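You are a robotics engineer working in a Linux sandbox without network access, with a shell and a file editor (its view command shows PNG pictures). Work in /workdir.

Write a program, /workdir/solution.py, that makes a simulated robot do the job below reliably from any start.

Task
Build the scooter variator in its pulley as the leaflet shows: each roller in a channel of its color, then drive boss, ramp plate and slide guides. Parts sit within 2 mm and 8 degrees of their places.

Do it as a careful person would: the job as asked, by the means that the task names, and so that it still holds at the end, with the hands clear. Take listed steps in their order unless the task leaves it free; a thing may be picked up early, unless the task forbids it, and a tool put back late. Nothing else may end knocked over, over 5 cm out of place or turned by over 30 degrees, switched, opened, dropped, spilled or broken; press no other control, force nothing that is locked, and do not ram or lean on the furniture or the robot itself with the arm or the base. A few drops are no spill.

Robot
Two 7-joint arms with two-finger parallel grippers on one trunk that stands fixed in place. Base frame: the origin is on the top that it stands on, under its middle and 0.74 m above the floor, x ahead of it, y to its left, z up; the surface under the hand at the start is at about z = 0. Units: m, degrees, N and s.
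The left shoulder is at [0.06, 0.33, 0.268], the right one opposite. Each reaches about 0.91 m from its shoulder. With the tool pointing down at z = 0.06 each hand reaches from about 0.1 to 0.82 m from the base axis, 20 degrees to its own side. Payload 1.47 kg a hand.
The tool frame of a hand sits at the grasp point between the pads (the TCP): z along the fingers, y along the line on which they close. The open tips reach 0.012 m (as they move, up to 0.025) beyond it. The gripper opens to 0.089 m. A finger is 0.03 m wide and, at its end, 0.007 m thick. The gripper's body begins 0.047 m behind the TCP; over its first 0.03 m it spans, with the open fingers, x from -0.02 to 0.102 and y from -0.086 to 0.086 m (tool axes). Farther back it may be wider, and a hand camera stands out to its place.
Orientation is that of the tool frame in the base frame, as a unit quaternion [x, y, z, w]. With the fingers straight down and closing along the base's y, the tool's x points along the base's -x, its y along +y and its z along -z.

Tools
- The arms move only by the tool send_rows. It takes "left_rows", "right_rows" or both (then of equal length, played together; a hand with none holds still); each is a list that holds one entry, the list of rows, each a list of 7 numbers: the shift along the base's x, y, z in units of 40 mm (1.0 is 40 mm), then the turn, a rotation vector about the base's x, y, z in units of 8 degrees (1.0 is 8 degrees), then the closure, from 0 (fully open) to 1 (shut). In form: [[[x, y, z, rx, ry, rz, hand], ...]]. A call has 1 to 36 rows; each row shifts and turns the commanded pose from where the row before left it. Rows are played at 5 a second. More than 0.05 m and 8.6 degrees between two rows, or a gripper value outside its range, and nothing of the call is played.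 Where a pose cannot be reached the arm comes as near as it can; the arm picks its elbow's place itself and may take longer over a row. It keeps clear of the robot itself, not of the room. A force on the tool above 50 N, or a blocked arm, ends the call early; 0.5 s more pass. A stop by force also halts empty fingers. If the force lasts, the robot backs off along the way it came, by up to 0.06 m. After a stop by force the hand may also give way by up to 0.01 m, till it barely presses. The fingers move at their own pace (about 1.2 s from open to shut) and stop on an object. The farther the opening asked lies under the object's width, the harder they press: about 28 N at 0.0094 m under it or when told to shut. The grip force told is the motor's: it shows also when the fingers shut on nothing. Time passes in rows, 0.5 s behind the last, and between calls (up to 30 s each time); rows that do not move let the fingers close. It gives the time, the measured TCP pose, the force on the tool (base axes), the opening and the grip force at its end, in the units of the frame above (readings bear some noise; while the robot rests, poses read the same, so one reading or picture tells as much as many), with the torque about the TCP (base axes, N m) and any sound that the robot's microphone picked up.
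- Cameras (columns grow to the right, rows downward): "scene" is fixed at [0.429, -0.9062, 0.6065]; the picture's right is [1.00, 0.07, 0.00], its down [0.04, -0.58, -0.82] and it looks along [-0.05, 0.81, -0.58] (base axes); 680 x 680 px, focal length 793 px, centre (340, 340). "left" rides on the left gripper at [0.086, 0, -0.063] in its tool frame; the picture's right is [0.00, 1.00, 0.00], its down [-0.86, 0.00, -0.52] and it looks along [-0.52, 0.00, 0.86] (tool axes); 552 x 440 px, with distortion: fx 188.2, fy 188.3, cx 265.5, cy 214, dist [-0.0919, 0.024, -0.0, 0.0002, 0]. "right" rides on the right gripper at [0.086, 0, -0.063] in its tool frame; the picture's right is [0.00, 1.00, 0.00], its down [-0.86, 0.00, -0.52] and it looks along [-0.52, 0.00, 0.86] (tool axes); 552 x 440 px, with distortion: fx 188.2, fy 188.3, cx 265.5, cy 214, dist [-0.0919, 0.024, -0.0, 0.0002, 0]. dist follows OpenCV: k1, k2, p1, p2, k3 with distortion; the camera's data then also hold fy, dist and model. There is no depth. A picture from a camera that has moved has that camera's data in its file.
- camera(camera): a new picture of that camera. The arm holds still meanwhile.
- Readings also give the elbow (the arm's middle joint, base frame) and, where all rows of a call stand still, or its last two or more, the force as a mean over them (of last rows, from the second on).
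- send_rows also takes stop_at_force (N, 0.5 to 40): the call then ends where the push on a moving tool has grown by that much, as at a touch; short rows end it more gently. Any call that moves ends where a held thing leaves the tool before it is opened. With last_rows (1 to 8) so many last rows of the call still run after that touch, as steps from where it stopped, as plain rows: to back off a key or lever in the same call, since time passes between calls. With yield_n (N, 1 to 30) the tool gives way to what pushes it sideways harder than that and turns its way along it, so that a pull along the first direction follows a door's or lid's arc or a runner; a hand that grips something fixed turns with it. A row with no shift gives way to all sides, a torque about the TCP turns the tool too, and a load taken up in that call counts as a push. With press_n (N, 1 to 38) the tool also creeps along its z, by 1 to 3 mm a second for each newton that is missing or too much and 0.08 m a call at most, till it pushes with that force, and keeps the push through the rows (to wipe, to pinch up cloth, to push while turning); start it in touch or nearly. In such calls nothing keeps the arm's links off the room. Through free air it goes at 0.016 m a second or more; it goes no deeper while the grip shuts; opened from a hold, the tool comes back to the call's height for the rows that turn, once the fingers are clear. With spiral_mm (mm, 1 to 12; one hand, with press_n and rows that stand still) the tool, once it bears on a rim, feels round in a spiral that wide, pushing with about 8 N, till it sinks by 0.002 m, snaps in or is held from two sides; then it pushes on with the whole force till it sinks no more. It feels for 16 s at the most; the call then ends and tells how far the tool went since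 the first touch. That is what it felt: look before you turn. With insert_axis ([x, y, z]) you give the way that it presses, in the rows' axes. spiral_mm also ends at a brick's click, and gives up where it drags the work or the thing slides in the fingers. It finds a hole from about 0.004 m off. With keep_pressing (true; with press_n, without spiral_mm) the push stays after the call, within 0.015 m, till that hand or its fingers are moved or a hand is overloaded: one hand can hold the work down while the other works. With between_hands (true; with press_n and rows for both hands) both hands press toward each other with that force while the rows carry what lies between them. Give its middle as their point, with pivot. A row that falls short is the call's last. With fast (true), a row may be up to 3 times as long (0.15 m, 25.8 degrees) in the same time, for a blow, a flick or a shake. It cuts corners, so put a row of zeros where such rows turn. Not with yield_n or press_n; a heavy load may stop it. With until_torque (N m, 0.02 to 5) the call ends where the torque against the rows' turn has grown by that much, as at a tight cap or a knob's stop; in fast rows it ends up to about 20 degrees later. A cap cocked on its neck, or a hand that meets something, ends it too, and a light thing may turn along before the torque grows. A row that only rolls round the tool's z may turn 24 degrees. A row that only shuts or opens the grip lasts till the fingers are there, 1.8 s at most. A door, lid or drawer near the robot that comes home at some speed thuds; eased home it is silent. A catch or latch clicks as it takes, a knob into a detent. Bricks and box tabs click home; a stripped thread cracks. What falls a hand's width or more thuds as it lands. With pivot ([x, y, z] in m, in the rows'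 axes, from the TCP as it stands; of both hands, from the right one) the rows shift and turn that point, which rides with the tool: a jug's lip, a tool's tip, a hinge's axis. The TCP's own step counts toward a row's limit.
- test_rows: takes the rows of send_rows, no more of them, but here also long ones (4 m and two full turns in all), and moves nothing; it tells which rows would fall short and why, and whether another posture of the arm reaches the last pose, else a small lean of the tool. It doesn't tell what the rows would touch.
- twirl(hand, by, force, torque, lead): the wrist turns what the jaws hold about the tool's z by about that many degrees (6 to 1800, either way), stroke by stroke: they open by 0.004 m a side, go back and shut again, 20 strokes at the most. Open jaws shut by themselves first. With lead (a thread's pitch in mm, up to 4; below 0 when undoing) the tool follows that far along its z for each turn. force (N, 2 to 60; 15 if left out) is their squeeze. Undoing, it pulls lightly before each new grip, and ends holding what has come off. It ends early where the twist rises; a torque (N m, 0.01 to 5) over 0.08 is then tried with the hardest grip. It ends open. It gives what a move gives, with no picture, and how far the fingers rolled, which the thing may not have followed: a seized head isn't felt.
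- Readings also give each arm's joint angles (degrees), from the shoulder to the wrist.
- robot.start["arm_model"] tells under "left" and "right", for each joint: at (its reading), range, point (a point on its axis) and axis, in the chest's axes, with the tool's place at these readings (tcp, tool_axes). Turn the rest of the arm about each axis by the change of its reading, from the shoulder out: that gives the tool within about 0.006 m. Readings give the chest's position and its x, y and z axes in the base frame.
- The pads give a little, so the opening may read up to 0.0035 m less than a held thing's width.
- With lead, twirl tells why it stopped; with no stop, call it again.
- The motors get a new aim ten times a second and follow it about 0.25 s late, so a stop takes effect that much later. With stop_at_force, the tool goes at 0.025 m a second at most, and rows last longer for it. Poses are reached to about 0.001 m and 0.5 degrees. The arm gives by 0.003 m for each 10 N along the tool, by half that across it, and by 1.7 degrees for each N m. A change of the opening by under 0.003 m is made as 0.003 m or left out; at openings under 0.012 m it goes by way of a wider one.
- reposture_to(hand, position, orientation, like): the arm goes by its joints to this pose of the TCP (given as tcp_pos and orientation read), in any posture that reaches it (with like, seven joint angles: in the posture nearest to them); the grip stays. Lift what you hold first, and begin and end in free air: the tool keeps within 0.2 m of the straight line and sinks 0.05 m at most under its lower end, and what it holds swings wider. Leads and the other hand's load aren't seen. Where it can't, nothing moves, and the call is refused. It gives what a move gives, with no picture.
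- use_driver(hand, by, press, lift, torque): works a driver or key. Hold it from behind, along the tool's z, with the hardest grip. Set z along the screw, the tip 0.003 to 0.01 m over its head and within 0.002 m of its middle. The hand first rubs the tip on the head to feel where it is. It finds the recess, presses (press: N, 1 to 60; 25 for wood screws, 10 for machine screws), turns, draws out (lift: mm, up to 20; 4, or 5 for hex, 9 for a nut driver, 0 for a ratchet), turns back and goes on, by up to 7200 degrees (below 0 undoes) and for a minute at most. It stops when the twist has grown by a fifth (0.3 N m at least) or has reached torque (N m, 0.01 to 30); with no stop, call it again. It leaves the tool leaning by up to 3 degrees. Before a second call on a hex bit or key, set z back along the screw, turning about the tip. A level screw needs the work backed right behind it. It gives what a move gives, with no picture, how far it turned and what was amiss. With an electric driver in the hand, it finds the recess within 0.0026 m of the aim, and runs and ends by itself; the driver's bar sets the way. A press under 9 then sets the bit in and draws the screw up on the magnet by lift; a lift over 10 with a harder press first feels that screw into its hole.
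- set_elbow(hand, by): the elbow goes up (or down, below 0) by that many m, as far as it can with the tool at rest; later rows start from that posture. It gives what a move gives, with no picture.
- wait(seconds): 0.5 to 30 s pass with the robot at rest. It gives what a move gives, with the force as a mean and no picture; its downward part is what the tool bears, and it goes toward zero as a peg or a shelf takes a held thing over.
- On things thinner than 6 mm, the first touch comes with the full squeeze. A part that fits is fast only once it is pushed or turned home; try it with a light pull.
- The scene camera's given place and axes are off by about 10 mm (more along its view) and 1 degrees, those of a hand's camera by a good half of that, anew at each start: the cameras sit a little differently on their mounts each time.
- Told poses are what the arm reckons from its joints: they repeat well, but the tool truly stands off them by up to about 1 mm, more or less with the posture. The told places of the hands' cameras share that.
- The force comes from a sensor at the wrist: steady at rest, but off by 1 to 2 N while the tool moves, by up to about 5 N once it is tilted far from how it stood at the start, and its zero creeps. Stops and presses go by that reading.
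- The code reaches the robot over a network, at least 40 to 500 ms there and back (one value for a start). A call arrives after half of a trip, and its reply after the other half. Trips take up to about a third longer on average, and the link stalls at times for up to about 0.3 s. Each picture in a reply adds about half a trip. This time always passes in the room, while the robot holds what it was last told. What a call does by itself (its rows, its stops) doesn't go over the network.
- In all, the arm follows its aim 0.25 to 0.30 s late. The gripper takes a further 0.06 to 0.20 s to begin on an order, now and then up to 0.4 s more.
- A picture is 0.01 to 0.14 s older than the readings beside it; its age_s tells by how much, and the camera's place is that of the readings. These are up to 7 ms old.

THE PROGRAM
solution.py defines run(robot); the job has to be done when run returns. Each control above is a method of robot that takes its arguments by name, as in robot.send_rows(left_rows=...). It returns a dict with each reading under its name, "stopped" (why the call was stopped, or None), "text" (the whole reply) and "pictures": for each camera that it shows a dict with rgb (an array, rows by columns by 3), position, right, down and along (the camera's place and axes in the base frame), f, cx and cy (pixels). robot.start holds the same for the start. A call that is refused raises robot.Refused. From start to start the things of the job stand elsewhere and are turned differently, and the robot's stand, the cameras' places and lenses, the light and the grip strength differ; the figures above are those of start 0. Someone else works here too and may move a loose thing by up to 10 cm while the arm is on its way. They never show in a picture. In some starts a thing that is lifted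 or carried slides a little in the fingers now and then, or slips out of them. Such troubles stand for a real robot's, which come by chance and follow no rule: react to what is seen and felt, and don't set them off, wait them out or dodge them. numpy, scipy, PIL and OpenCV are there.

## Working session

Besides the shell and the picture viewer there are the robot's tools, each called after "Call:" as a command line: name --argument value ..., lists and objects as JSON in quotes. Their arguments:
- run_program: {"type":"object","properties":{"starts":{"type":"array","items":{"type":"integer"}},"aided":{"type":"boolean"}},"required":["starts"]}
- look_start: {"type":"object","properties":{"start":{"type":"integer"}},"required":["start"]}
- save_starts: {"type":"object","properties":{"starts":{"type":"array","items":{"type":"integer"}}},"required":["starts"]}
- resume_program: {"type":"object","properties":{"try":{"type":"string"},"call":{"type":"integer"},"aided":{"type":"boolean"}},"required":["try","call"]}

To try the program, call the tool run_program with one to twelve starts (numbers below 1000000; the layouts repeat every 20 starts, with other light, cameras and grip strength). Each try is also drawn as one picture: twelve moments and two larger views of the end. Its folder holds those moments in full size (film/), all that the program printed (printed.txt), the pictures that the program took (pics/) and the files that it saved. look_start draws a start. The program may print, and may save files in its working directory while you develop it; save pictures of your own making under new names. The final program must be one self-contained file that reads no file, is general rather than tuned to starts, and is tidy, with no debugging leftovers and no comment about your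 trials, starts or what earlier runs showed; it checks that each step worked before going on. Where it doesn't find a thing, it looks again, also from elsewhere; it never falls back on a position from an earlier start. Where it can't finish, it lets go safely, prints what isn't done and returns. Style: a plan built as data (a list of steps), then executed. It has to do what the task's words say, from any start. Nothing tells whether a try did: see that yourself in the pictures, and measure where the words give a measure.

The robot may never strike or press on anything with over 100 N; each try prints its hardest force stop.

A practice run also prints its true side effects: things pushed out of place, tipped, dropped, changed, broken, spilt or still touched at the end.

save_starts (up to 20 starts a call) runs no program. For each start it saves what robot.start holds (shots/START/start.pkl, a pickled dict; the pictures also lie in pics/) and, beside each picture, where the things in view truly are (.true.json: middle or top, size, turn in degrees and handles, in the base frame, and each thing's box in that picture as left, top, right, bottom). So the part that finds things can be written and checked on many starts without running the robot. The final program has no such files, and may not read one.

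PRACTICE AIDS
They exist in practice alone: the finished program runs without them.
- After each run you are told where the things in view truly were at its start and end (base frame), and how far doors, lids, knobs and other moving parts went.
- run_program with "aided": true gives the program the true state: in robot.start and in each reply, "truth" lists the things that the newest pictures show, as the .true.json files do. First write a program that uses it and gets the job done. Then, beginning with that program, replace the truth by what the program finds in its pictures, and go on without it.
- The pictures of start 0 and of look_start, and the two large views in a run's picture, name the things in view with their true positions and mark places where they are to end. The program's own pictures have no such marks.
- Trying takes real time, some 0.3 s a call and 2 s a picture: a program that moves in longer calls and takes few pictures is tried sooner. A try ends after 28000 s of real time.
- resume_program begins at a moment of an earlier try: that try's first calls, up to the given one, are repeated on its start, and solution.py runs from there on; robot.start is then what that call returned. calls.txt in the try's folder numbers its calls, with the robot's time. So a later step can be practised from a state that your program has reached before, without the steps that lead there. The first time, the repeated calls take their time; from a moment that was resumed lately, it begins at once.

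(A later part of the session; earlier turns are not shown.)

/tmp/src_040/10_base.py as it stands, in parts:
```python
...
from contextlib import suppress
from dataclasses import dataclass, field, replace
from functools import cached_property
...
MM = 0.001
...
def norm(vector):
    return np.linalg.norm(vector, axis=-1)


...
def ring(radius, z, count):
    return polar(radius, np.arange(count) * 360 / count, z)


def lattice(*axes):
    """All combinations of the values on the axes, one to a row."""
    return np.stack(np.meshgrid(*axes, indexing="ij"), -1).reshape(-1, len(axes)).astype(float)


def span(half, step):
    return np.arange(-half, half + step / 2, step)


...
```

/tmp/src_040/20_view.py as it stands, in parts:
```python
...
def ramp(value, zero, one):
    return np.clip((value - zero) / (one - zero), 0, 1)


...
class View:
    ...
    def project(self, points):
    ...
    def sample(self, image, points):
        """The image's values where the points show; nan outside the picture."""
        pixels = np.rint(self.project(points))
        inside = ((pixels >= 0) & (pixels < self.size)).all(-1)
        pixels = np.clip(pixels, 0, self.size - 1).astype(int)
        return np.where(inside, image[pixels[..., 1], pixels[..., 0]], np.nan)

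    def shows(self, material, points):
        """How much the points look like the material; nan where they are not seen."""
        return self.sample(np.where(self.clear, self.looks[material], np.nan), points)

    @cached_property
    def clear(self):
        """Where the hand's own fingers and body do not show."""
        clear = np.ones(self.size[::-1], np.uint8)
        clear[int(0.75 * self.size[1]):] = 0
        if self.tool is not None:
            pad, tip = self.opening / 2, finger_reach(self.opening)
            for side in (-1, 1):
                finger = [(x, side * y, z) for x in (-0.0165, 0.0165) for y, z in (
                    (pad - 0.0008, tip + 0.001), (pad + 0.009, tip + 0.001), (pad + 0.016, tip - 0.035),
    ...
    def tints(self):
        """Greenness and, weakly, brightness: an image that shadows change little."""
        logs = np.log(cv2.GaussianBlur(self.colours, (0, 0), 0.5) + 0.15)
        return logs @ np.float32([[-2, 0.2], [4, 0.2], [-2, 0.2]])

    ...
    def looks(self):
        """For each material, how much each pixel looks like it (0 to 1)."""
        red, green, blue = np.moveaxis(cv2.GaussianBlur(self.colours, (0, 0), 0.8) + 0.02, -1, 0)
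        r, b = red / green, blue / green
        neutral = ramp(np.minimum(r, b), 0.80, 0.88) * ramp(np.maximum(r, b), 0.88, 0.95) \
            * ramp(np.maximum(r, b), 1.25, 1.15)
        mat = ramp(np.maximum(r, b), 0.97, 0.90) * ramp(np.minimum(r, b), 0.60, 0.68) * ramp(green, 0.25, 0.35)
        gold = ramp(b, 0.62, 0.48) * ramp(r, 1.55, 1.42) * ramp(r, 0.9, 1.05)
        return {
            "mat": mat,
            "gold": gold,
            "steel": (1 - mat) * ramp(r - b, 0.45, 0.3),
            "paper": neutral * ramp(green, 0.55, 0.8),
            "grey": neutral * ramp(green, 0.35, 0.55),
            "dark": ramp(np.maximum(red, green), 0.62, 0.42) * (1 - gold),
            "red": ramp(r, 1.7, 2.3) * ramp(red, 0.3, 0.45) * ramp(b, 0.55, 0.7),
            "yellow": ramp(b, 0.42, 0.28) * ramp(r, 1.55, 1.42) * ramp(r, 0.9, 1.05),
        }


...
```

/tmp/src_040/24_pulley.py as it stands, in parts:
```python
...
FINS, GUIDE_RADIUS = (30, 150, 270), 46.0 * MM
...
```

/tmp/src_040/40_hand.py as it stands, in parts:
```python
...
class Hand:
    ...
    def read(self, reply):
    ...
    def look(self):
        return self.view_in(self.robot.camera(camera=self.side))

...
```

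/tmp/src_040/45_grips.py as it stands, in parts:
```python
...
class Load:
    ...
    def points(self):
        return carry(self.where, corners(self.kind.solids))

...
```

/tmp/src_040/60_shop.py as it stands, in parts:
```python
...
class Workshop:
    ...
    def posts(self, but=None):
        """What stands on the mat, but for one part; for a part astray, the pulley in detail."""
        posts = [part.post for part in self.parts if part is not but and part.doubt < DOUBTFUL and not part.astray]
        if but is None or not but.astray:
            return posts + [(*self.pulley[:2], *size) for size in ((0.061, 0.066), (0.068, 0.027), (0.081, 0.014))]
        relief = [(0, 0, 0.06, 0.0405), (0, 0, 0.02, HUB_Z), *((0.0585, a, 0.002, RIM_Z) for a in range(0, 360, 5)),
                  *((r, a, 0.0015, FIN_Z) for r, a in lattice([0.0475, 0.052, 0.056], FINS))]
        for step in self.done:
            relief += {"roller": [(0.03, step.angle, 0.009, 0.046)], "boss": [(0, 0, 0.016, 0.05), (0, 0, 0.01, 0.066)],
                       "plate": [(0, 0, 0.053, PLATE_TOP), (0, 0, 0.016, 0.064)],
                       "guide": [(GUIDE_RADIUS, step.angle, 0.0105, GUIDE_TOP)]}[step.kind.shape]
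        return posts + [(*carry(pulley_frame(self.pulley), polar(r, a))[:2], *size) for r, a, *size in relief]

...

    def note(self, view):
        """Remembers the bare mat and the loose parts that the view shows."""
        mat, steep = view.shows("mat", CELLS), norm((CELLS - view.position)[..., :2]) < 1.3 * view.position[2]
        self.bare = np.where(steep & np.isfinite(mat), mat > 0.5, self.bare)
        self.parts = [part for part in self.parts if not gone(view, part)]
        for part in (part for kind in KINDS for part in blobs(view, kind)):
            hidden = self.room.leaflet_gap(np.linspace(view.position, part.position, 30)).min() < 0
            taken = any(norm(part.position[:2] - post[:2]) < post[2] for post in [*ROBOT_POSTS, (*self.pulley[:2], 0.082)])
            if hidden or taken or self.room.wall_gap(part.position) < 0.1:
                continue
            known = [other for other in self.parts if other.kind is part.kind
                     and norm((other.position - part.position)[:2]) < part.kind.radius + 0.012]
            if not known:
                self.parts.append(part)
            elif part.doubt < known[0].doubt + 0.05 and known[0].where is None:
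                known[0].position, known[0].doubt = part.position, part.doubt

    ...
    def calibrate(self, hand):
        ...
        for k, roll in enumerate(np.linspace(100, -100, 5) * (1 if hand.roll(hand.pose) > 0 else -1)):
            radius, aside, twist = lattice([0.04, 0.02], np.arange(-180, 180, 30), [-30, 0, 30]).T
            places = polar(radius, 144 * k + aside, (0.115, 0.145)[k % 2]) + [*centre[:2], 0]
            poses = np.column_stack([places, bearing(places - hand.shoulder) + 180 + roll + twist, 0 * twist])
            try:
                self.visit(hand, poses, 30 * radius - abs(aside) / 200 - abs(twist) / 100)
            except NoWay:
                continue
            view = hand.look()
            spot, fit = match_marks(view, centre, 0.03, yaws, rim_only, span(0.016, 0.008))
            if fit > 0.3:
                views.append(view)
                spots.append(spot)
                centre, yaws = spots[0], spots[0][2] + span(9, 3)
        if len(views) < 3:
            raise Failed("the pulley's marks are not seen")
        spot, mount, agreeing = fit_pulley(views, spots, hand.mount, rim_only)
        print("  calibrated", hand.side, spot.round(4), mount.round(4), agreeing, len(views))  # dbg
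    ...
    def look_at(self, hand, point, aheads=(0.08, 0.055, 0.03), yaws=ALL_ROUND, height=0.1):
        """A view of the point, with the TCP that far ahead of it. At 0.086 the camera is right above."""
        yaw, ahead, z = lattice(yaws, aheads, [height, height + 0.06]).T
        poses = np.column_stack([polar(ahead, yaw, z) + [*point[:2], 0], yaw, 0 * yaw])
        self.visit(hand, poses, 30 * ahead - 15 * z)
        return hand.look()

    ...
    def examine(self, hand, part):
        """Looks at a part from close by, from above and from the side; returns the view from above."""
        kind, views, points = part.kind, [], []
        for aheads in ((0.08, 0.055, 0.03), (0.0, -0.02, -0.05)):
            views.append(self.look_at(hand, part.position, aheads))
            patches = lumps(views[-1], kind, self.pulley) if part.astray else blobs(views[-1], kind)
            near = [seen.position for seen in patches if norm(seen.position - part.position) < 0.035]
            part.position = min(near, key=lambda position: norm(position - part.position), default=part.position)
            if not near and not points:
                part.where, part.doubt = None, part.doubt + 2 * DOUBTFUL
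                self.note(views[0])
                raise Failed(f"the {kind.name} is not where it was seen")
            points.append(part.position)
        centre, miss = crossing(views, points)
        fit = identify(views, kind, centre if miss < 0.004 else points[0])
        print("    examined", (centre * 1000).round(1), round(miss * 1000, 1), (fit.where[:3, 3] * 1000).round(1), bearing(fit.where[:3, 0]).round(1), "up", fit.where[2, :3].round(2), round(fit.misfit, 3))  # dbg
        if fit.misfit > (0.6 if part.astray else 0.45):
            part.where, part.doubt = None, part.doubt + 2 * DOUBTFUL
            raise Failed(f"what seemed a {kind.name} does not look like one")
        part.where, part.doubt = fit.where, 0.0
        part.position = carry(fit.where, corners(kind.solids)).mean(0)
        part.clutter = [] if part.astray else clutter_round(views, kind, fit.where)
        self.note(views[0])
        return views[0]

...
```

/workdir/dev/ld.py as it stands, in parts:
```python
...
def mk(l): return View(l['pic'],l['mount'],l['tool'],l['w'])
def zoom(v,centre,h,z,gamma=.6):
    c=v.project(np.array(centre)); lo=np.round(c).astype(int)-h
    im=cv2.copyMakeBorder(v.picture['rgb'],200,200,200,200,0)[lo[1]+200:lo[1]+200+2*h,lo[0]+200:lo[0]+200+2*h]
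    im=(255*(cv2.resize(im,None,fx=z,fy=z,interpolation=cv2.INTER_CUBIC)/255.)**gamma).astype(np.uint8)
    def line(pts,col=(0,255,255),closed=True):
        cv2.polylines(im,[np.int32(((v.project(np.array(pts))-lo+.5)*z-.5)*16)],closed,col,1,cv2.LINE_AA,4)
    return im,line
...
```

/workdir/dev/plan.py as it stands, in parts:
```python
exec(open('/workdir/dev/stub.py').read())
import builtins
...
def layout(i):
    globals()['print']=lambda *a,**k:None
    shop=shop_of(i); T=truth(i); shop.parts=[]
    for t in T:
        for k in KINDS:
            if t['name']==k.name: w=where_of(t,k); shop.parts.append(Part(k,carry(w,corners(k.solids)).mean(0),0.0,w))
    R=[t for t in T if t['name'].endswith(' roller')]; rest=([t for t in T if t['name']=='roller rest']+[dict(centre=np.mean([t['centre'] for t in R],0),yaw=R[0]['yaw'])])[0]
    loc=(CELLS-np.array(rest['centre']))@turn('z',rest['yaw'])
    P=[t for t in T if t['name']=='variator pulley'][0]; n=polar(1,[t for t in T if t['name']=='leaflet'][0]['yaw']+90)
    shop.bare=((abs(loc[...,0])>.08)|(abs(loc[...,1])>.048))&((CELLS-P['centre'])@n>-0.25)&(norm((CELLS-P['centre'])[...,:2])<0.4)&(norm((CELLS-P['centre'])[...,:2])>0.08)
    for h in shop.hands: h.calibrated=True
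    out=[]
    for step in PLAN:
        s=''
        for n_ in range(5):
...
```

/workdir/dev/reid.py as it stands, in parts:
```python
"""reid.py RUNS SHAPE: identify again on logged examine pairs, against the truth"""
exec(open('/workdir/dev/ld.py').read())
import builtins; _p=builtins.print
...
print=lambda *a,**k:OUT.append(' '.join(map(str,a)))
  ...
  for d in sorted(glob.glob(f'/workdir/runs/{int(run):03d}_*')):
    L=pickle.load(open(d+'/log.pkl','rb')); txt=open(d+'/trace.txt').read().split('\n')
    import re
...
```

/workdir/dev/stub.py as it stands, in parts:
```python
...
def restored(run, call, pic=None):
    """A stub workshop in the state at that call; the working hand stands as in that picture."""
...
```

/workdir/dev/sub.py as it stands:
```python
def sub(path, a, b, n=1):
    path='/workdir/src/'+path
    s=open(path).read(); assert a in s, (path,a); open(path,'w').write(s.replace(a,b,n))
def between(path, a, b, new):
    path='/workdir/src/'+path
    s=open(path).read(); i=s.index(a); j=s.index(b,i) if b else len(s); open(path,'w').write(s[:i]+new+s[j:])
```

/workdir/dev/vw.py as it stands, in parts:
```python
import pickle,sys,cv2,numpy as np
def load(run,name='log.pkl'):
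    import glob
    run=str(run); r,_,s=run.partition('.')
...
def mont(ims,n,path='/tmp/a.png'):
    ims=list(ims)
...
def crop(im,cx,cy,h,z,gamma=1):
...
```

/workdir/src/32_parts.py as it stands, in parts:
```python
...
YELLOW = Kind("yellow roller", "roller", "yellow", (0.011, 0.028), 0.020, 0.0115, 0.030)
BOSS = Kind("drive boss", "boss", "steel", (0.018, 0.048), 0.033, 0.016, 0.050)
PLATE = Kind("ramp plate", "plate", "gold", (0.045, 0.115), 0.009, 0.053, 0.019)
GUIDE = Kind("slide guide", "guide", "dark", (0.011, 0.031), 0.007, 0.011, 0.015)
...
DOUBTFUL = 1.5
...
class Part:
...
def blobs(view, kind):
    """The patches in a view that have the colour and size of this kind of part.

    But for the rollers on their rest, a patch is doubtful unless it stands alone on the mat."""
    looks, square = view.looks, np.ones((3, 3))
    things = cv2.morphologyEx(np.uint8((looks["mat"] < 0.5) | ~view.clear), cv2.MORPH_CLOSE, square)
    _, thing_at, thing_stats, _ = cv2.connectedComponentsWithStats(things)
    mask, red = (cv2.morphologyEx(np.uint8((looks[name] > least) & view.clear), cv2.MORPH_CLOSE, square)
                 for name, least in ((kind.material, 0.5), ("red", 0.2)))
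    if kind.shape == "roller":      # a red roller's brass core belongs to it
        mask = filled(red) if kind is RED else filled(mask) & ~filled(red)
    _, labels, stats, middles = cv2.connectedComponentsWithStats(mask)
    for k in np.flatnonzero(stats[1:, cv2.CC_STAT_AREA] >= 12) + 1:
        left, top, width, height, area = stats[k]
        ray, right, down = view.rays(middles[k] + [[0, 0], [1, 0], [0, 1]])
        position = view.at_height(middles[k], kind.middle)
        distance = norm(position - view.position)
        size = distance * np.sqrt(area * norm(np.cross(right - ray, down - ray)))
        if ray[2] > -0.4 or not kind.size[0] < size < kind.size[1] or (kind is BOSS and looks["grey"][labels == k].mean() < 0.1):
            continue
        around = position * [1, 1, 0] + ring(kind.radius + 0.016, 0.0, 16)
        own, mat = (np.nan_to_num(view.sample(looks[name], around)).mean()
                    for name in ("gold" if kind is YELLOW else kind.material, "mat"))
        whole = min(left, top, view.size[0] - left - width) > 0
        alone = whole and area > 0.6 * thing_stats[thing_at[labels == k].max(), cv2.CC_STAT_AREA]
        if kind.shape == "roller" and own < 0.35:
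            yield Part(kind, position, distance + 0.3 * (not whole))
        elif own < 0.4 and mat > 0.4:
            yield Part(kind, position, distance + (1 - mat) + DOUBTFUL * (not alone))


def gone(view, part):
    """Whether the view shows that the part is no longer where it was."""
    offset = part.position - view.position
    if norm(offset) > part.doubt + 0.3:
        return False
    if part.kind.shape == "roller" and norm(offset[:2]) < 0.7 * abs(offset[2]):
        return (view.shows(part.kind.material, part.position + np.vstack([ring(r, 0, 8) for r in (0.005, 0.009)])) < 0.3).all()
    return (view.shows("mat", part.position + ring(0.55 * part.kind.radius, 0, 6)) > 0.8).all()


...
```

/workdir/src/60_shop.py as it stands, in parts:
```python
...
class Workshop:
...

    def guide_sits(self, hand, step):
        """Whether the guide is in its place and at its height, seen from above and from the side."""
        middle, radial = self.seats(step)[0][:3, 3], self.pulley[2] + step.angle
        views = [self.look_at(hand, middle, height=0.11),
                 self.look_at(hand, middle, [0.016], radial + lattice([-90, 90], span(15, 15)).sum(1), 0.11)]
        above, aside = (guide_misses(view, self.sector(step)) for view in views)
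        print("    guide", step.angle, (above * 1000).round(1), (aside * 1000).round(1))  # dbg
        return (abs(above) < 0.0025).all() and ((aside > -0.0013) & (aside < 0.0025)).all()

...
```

View /tmp/a.png

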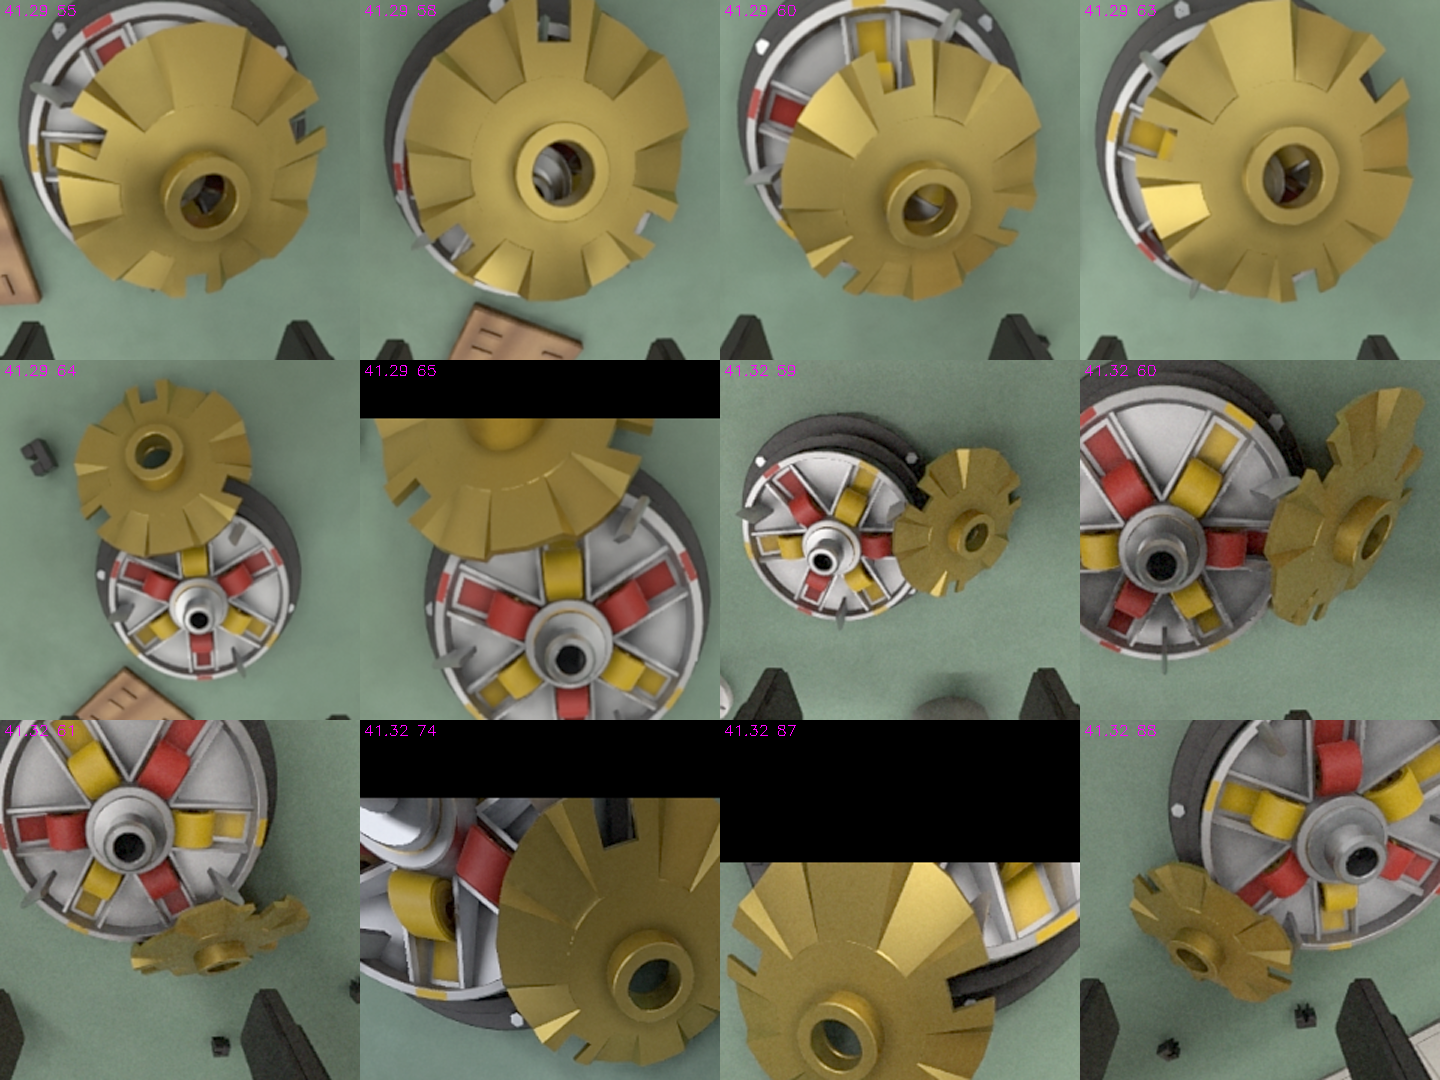

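```bash
cd /workdir; cp -r src /tmp/src_041; cat > /tmp/t.py <<'E'
exec(open('/workdir/dev/ld.py').read())
import glob
for d in sorted(glob.glob('runs/0[34][089]_start*'))[::2]:
    try: L=pickle.load(open(d+'/log.pkl','rb'))
    except Exception: continue
    out=[]
    for l in L[-25:]:
        t=[t for t in (l['truth'] or []) if t['name']=='roller rest']
        if not t: continue
        v=mk(l); c=np.array(t[0]['centre']); pts=np.r_[c[:2],0.01]+lattice(span(0.028,0.002),span(0.028,0.002),[0])
        ok=np.isfinite(v.shows('mat',pts))
        if ok.mean()<1: continue
        col=cv2.GaussianBlur(v.colours,(0,0),0.8)+0.02
        s=np.array([v.sample(col[...,k],pts) for k in range(3)]).T
        if (v.sample(v.looks['mat'],pts)>.5).mean()>.02: continue
        out.append(s)
    if out:
        s=np.vstack(out); print(d[5:],len(out),'r',np.percentile(s[:,0]/s[:,1],[2,50,98]).round(2),'b',np.percentile(s[:,2]/s[:,1],[2,50,98]).round(2),'g',np.percentile(s[:,1],[2,50,98]).round(2))
E
python3 /tmp/t.py; cat dev/reid.py; cat src/24_pulley.py | sed -n 1,70p
```

```text
030_start0 22 r [1.28 1.4  1.52] b [0.17 0.66 0.72] g [0.42 0.83 1.23]
030_start5 8 r [1.31 1.37 1.6 ] b [0.56 0.69 0.73] g [0.37 0.88 1.06]
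030_start8 8 r [1.28 1.38 1.48] b [0.2  0.69 0.73] g [0.52 0.89 1.17]
038_start27 8 r [1.29 1.34 1.61] b [0.55 0.7  0.75] g [0.43 1.   1.28]
038_start29 5 r [1.31 1.35 1.52] b [0.6  0.7  0.74] g [0.47 0.98 1.25]
038_start37 1 r [1.27 1.37 3.3 ] b [0.45 0.71 0.9 ] g [0.23 0.76 1.11]
039_start20 5 r [1.34 1.41 1.6 ] b [0.54 0.66 0.71] g [0.4  0.85 1.06]
039_start22 5 r [1.34 1.37 1.64] b [0.61 0.71 0.75] g [0.32 0.86 1.01]
039_start32 5 r [1.32 1.39 1.67] b [0.5  0.66 0.72] g [0.37 0.96 1.17]
039_start34 6 r [1.3  1.38 1.57] b [0.54 0.68 0.74] g [0.39 0.82 1.07]
040_start20 2 r [1.34 1.4  1.64] b [0.52 0.67 0.72] g [0.33 0.89 1.07]
040_start26 4 r [1.21 1.38 1.55] b [0.25 0.66 0.73] g [0.39 0.74 0.92]
040_start31 3 r [1.35 1.44 1.57] b [0.6  0.65 0.72] g [0.48 0.87 1.08]
040_start48 2 r [1.34 1.39 1.51] b [0.61 0.66 0.71] g [0.52 0.86 1.08]
"""reid.py RUNS SHAPE: identify again on logged examine pairs, against the truth"""
exec(open('/workdir/dev/ld.py').read())
import builtins; _p=builtins.print
OUT=[]
print=lambda *a,**k:OUT.append(' '.join(map(str,a)))
for run in sys.argv[1].split(','):
  for d in sorted(glob.glob(f'/workdir/runs/{int(run):03d}_*')):
    L=pickle.load(open(d+'/log.pkl','rb')); txt=open(d+'/trace.txt').read().split('\n')
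    import re
    for n,l in enumerate(txt):
        m=re.match(r'\s+examined \[\s*(\S+)\s+(\S+)\s+(\S+?)\s*\]',l)
        if not m: continue
        step=next(x for x in txt[n::-1] if x and not x.startswith(' '))
        kind=next(k for k in KINDS if step.startswith(k.name))
        if kind.shape!=sys.argv[2]: continue
        pics=[int(re.search(r'pic (\d+)',x).group(1)) for x in txt[:n] if '[pic' in x][-2:]
        views=[mk(L[i]) for i in pics]; c=np.array(list(map(float,m.groups())))/1000
        T=[t for t in (L[pics[0]]['truth'] or []) if t['name']==kind.name]
        t=min(T,key=lambda t:norm(t['centre']-c)) if T else None
        if len(sys.argv)>3 and t and t['tilt']<5: continue
        OUT.clear(); fit=identify(views,kind,c)
        H=eval(OUT[0].split('hypotheses')[1]); V=eval(OUT[1].split('hovers')[1]); best={}
        for (r,mf),v in zip(H,V):
            if r not in best or mf<best[r][0]: best[r]=(mf,v)
        _p(d[-11:],pics[0],'truth',t and (t['tilt'],t['yaw'],t['centre'][2]),'fit',int(tilt_of(kind,fit.where[2,2])),int(bearing(fit.where[:3,0])),fit.where[2,:3].round(1),best,flush=True)
# ---------------------------------------------------------------- the pulley

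RIM_Z, HUB_Z, FIN_Z = 45.0 * MM, 46.0 * MM, 60.0 * MM
CHANNELS = {"red": (0, 120, 240), "yellow": (60, 180, 300)}
FINS, GUIDE_RADIUS = (30, 150, 270), 46.0 * MM


@dataclass
class Edges:
    """Points at which a warm colour ends, with the ways out of that colour and along its edge."""
    points: np.ndarray
    outward: np.ndarray
    along: np.ndarray

    @classmethod
    def repeated(cls, rows, angles):
        return cls(*(np.vstack([np.array(vectors, float) @ t.T for t in turn("z", angles)]) for vectors in zip(*rows)))

    def find(self, view, where, reach):
        """Where they show, near their expected places: (whether each does, pixels, normals)."""
        points = carry(where, self.points)
        pixels = view.project(points)
        along, outward = (view.project(carry(where, self.points + 1e-4 * way)) - pixels
                          for way in (self.along, self.outward))
        normals = along[:, ::-1] * [1, -1] / norm(along)[:, None].clip(1e-9)
        normals *= np.sign((normals * outward).sum(1))[:, None]
        offsets = span(reach + 0.75, 0.25)
        line = pixels[:, None] + normals[:, None] * offsets[:, None]
        warmth = view.colours[..., 0] - view.colours[..., 2]
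        profile = map_coordinates(warmth, [line[..., 1], line[..., 0]], order=3, prefilter=False)
        fall, offsets = profile[:, :-4] - profile[:, 4:], offsets[2:-2]
        peak = fall[:, 1:-1].argmax(1) + 1
        before, top, after = (fall[np.arange(len(peak)), peak + k] for k in (-1, 0, 1))
        found = offsets[peak] + 0.125 * (before - after) / np.minimum(before - 2 * top + after, -1e-9)
        shows = (top >= np.maximum(before, after)) & (top > 0.05) & (view.sample(view.clear, points) > 0)
        return shows, pixels + normals * found[:, None], normals


def mark_edges(inner, outer, half_width, count):
    """The edges of a colour mark that runs from one (radius, z) to another."""
    inner, outer = (np.array([r, 0, z]) * MM for r, z in (inner, outer))
    radial, across = (outer - inner) / norm(outer - inner), np.array([0, 1.0, 0])
    for side in (-1, 1):
        for t in np.linspace(0.25, 0.75, count):
            yield inner + t * (outer - inner) + side * half_width * MM * across, side * across, radial
        for t in (-0.55, 0, 0.55):
            yield (outer if side > 0 else inner) + t * half_width * MM * across, side * radial, across


def plate_edges():
    """The edges of the plate's flat top in and between its notches."""
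    radial, across = np.eye(3)[:2]
    for side in (-1, 1):
        for r in np.linspace(41.5, 51, 7):
            yield np.array([r, side * NOTCH_HALF_WIDTH, 9]) * MM, -side * across, radial
        for y in (1, 2.3, 3.6):
            yield np.array([NOTCH_END, side * y, 9]) * MM, radial, across
        for angle in side * np.array([8.5, 12.5]), 60 + side * np.array([2.5, 7.5]):
            yield from zip(polar(52.5, angle, 9) * MM, polar(1, angle), polar(1, angle + 90))


MARKS = Edges.repeated([*mark_edges((56.9, 45.0), (60.0, 45.0), 6.05, 2),
                        *mark_edges((36.3, 28.2), (54.2, 34.5), 5.9, 4)], range(0, 360, 60))
PLATE_EDGES = Edges.repeated(list(plate_edges()), (0, 120, 240))


def pulley_frame(spot):
    """spot is (x, y, yaw of a red channel, height offset)."""
    return frame(turn("z", spot[2]), [spot[0], spot[1], spot[3]])
```

```bash
cd /workdir; cat > dev/evb.py <<'E'
"""evb.py SRC RUNS: how note() does on the logged pictures"""
import sys,glob,pickle,numpy as np
src=sys.argv[1]
exec(open('/workdir/dev/stub.py').read().replace("exec(open('/workdir/dev/ld.py').read())", open('/workdir/dev/ld.py').read().replace('/workdir/src',src)))
from collections import Counter
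C=Counter(); F=[]
for run in sys.argv[2].split(','):
  for d in sorted(glob.glob(f'/workdir/runs/{int(run):03d}_*')):
    L=pickle.load(open(d+'/log.pkl','rb')); S=pickle.load(open(d+'/states.pkl','rb'))
    name=f"{int(run)}.{d.split('start')[1]}"
    s=restored(name,max(S))
    for i,l in enumerate(L):
        if l['truth'] is None or l['pulley'] is None or l['load'] or l['tag'] in ('pick','guide_sits') or i%2: continue
        v=mk(l); s.parts=[]; s.pulley=l['pulley']; s.note(v)
        for kind in (GUIDE,BOSS,PLATE):
            T=[t for t in l['truth'] if t['name']==kind.name and norm(np.subtract(t['centre'][:2],s.pulley[:2]))>0.07]
            P=[p for p in s.parts if p.kind is kind]
            for t in T:
                if not np.isfinite(v.shows('mat',np.array(t['centre']))): continue
                near=[p for p in P if norm(p.position[:2]-t['centre'][:2])<0.03]
                C[kind.shape,'miss' if not near else 'good' if min(p.doubt for p in near)<DOUBTFUL else 'doubtful']+=1
            for p in P:
                if all(norm(p.position[:2]-t['centre'][:2])>0.03 for t in T):
                    C[kind.shape,'false good' if p.doubt<DOUBTFUL else 'false doubtful']+=1
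                    F.append((name,i,kind.name,p.position,p.doubt))
for k in sorted(C): __builtins__.print(k,C[k])
pickle.dump(F,open('/tmp/false.pkl','wb'))
E
cat > /tmp/e.py <<'E'
exec(open('dev/sub.py').read())
sub('20_view.py','''    @cached_property
    def clear(self):''','''    def without(self, points):
        """The same view, but blind to all that shows within the outline of these points."""
        view, clear = copy(self), np.uint8(self.clear)
        ahead = points[(points - self.position) @ self.axes[:, 2] > 0.02]
        if len(ahead):
            cv2.fillConvexPoly(clear, cv2.convexHull(np.int32(self.project(ahead))), 0)
        view.clear = clear > 0
        return view

    @cached_property
    def clear(self):''')
sub('20_view.py','''        """Greenness and, weakly, brightness: an image that shadows change little."""
        logs = np.log(cv2.GaussianBlur(self.colours, (0, 0), 0.5) + 0.15)
        return logs @ np.float32([[-2, 0.2], [4, 0.2], [-2, 0.2]])''','''        """How green or brown it is and, weakly, how bright: an image that shadows change little."""
        red, green, blue = np.moveaxis(np.log(cv2.GaussianBlur(self.colours, (0, 0), 0.5) + 0.15), -1, 0)
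        return np.dstack([np.maximum(2 * (2 * green - red - blue), 1.2 * (red - blue)), 0.2 * (red + green + blue)])''')
sub('20_view.py','''        return {
            "mat": mat,
''','''        wood = ramp(r, 1.15, 1.28) * ramp(r, 2.0, 1.8) * ramp(b, 0.45, 0.52) * ramp(b, 0.9, 0.8) * ramp(green, 0.2, 0.3)
        return {
            "mat": mat,
            "ground": mat + wood,
''')
sub('20_view.py','''"dark": ramp(np.maximum(red, green), 0.62, 0.42) * (1 - gold),''','''"dark": ramp(np.maximum(red, green), 0.62, 0.42) * (1 - np.maximum(gold, wood)),''')
sub('10_base.py','from dataclasses','from copy import copy\nfrom dataclasses')
sub('32_parts.py','''    But for the rollers on their rest, a patch is doubtful unless it stands alone on the mat."""''','''    But for the rollers, a patch is doubtful unless it stands alone on the mat or on their rest."""''')
sub('32_parts.py','np.uint8((looks["mat"] < 0.5) | ~view.clear)','np.uint8((looks["ground"] < 0.5) | ~view.clear)')
sub('32_parts.py','''        own, mat = (np.nan_to_num(view.sample(looks[name], around)).mean()
                    for name in ("gold" if kind is YELLOW else kind.material, "mat"))''','''        own, ground = (np.nan_to_num(view.sample(looks[name], around)).mean()
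                       for name in ("gold" if kind is YELLOW else kind.material, "ground"))''')
sub('32_parts.py','''        elif own < 0.4 and mat > 0.4:
            yield Part(kind, position, distance + (1 - mat) + DOUBTFUL * (not alone))''','''        elif own < 0.4 and ground > 0.4:
            yield Part(kind, position, distance + (1 - ground) + DOUBTFUL * (not alone))''')
sub('32_parts.py','''(view.shows("mat", part.position + ring(0.55''','''(view.shows("ground", part.position + ring(0.55''')
E
python3 /tmp/e.py; (python3 dev/evb.py /tmp/src_041 40,41 > /tmp/o1.txt; cp /tmp/false.pkl /tmp/false_old.pkl) & sleep 5; time python3 dev/evb.py /workdir/src 40,41; wait; cat /tmp/o1.txt
```

```text
('boss', 'doubtful') 5
('boss', 'false doubtful') 188
('boss', 'false good') 1
('boss', 'good') 48
('boss', 'miss') 34
('guide', 'doubtful') 70
('guide', 'false doubtful') 369
('guide', 'false good') 18
('guide', 'good') 455
('guide', 'miss') 60
('plate', 'doubtful') 50
('plate', 'good') 33
('plate', 'miss') 21
('boss', 'doubtful') 5
('boss', 'false doubtful') 173
('boss', 'good') 48
('boss', 'miss') 34
('guide', 'doubtful') 68
('guide', 'false doubtful') 386
('guide', 'false good') 5
('guide', 'good') 441
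('guide', 'miss') 76
('plate', 'doubtful') 50
('plate', 'good') 33
('plate', 'miss') 21
real	0m16.714s
user	0m32.686s
sys	0m2.131s
```

```bash
cd /workdir; cat > dev/showf.py <<'E'
exec(open('/workdir/dev/ld.py').read())
F=pickle.load(open('/tmp/false.pkl','rb')); name=sys.argv[1]
F=[f for f in F if name in f[2]]
good=[f for f in F if f[4]<DOUBTFUL][:20]; rest=[f for f in F if f[4]>=DOUBTFUL]
rest=rest[::max(1,len(rest)//(48-len(good)))][:48-len(good)]
ims=[]; cache={}
for run,i,k,p,d in good+rest:
    if run not in cache: cache={run:load(run)}
    v=mk(cache[run][i]); im,line=zoom(v,p,40,2,0.7); line(p+ring(0.012,0,12)); cv2.putText(im,f'{run} {i} {d:.1f}',(3,12),0,.4,(255,0,255)); ims.append(cv2.resize(im,(160,160)))
mont(ims,8)
E
python3 dev/evb.py /workdir/src 40,41 >/dev/null; python3 dev/showf.py guide
```

```text
(no output)
```

View /tmp/a.png

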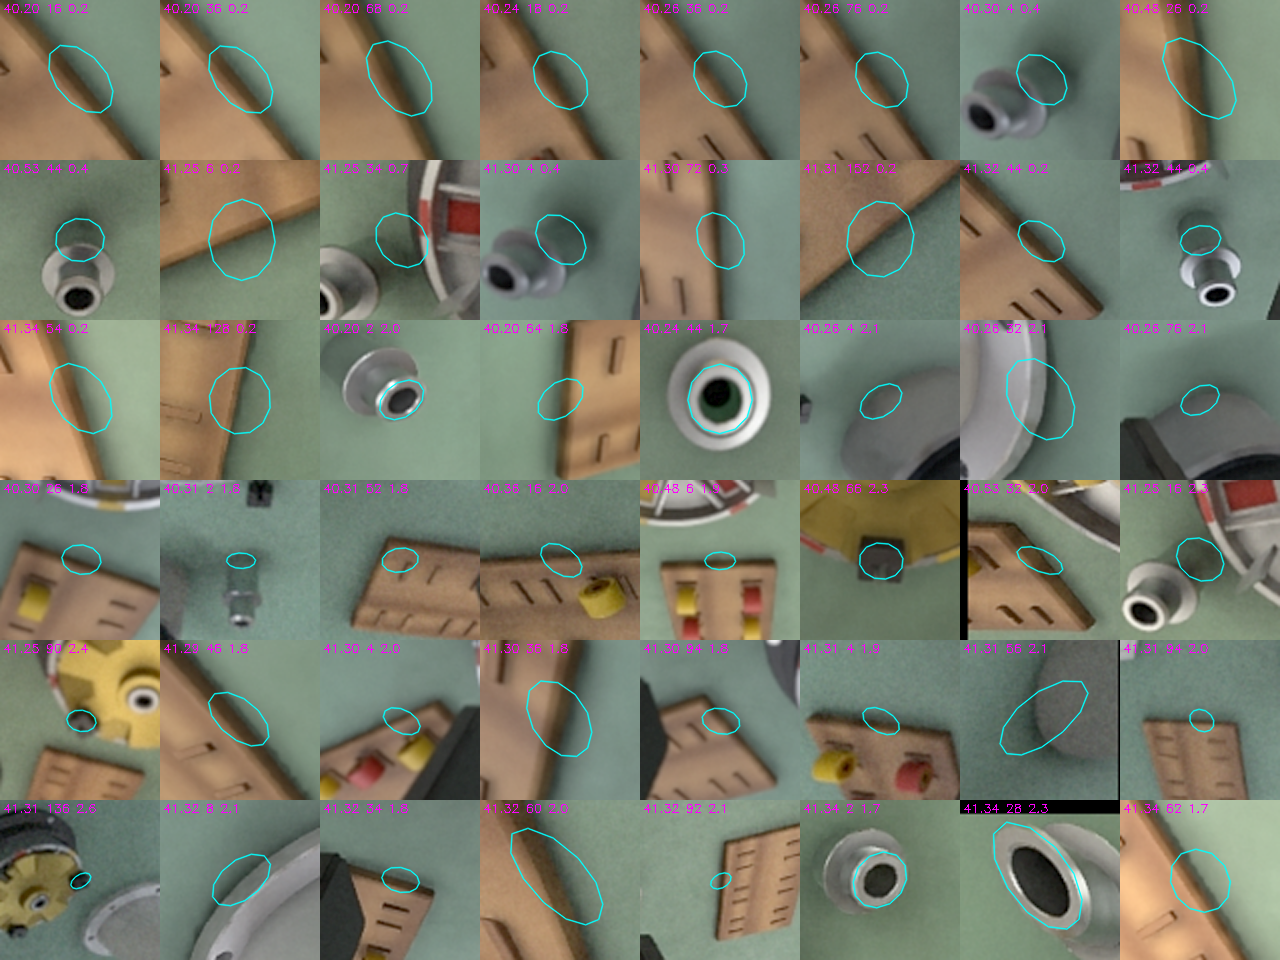

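```bash
cd /workdir; cat > /tmp/e.py <<'E'
exec(open('dev/sub.py').read())
sub('32_parts.py','''        if ray[2] > -0.4 or not kind.size[0] < size < kind.size[1] or (kind is BOSS and looks["grey"][labels == k].mean() < 0.1):
            continue
''','''        if ray[2] > -0.4 or not kind.size[0] < size < kind.size[1]:
            continue
        patch = labels == k
        thin = cv2.distanceTransform(np.uint8(patch), cv2.DIST_L2, 3).max() < 0.33 * np.sqrt(area)
        if (kind is GUIDE and thin) or (kind is BOSS and looks["grey"][patch].mean() < 0.1):
            continue
''')
sub('32_parts.py','thing_at[labels == k].max()','thing_at[patch].max()')
sub('60_shop.py','''    def note(self, view):''','''    def apart(self, view, kind):
        """The view without the pulley and its stand, if a part of this kind would blend with them."""
        outline = np.vstack([ring(radius + MM, top, 36) for radius, top in [*STAND, (STAND[0][0], 0.0)]])
        return view.without(outline + [*self.pulley[:2], 0]) if kind in (BOSS, GUIDE) else view

    def note(self, view):''')
sub('60_shop.py','for part in blobs(view, kind)):','for part in blobs(self.apart(view, kind), kind)):')
sub('60_shop.py','''for size in ((0.061, 0.066), (0.068, 0.027), (0.081, 0.014))]''','''for size in STAND]''')
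sub('24_pulley.py','''FINS, GUIDE_RADIUS''','''STAND = ((0.081, 0.014), (0.068, 0.027), (0.061, 0.066))     # radius and top of its tiers, with the pulley
FINS, GUIDE_RADIUS''')
sub('60_shop.py','''            views.append(self.look_at(hand, part.position, aheads))
''','''            view = self.look_at(hand, part.position, aheads)
            views.append(view if part.astray else self.apart(view, kind))
''')
sub('60_shop.py','''            view = hand.look()
            where = refit''','''            view = self.apart(hand.look(), kind)
            where = refit''')
E
python3 /tmp/e.py;  python3 dev/evb.py /workdir/src 40,41; python3 dev/showf.py guide
```

```text
('boss', 'doubtful') 12
('boss', 'false doubtful') 186
('boss', 'false good') 1
('boss', 'good') 46
('boss', 'miss') 29
('guide', 'doubtful') 91
('guide', 'false doubtful') 108
('guide', 'false good') 3
('guide', 'good') 428
('guide', 'miss') 66
('plate', 'doubtful') 50
('plate', 'good') 33
('plate', 'miss') 21
```

View /tmp/a.png

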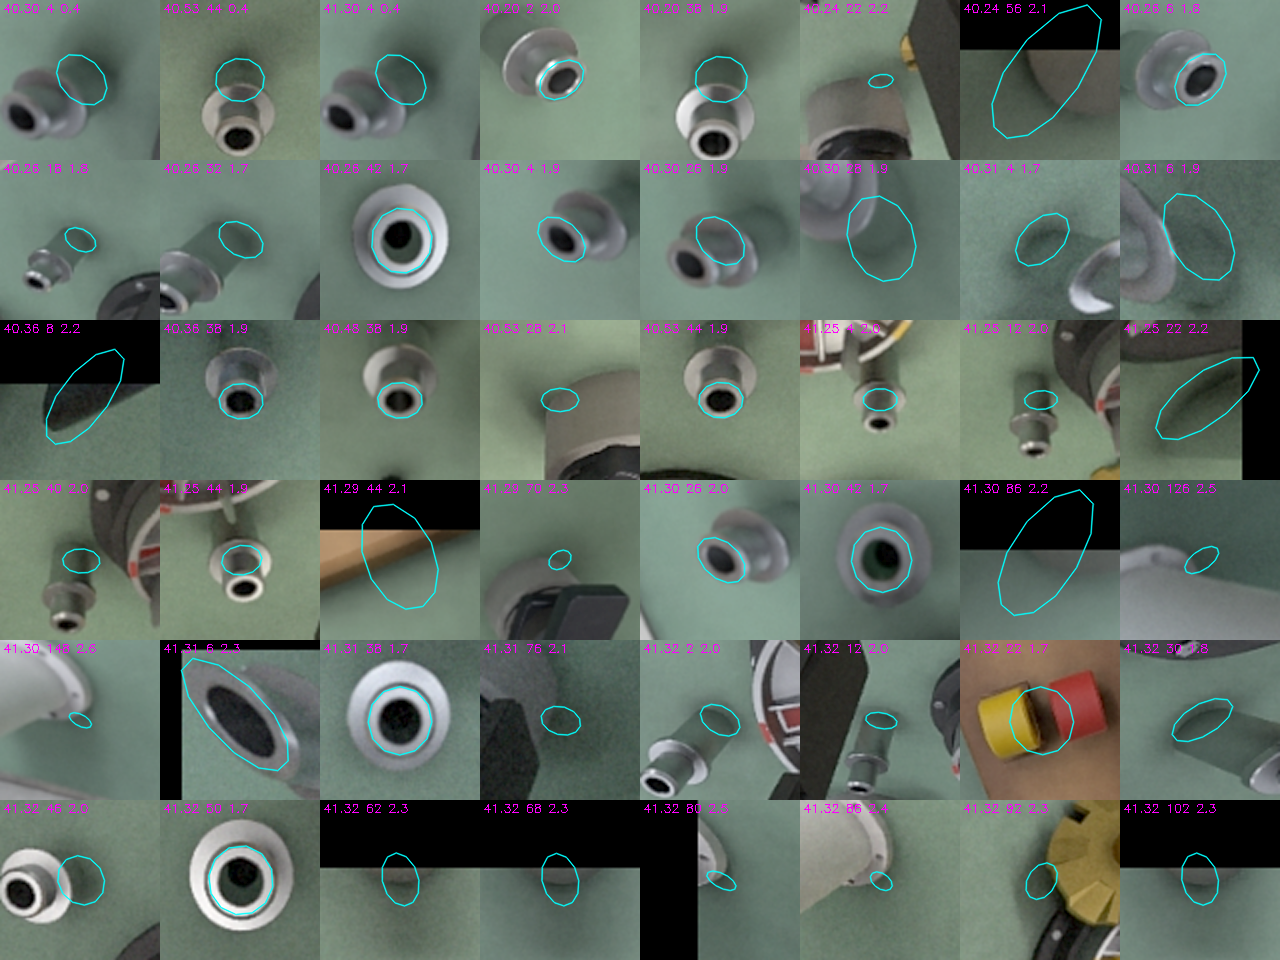

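```bash
cd /workdir; cat > /tmp/e.py <<'E'
exec(open('dev/sub.py').read())
sub('32_parts.py','''        thin = cv2.distanceTransform(np.uint8(patch), cv2.DIST_L2, 3).max() < 0.33 * np.sqrt(area)
        if (kind is GUIDE and thin) or (kind is BOSS and looks["grey"][patch].mean() < 0.1):
            continue
''','''        thin = cv2.distanceTransform(np.uint8(patch), cv2.DIST_L2, 3).max() < 0.33 * np.sqrt(area)
        shadow = thin or looks["mat"][patch].mean() > 0.7
        if (kind is GUIDE and shadow) or (kind is BOSS and looks["grey"][patch].mean() < 0.1):
            continue
''')
E
python3 /tmp/e.py; python3 - <<'E'
s=open('/workdir/dev/evb.py').read()
s=s.replace("            for p in P:","                if not near: M.append((name,i,kind.name,np.array(t['centre']),9))\n            for p in P:").replace("F=[]","F=[]; M=[]")+"pickle.dump(M,open('/tmp/miss.pkl','wb'))\n"
open('/workdir/dev/evb.py','w').write(s)
s=open('/workdir/dev/showf.py').read().replace("open('/tmp/false.pkl','rb')","open('/tmp/%s.pkl'%(sys.argv[2] if len(sys.argv)>2 else 'false'),'rb')")
open('/workdir/dev/showf.py','w').write(s)
E
python3 dev/evb.py /workdir/src 40,41; python3 dev/showf.py boss; cp /tmp/a.png /tmp/b.png; python3 dev/showf.py guide miss
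```

```text
('boss', 'doubtful') 12
('boss', 'false doubtful') 186
('boss', 'false good') 1
('boss', 'good') 46
('boss', 'miss') 29
('guide', 'doubtful') 91
('guide', 'false doubtful') 62
('guide', 'false good') 1
('guide', 'good') 428
('guide', 'miss') 66
('plate', 'doubtful') 50
('plate', 'good') 33
('plate', 'miss') 21
```

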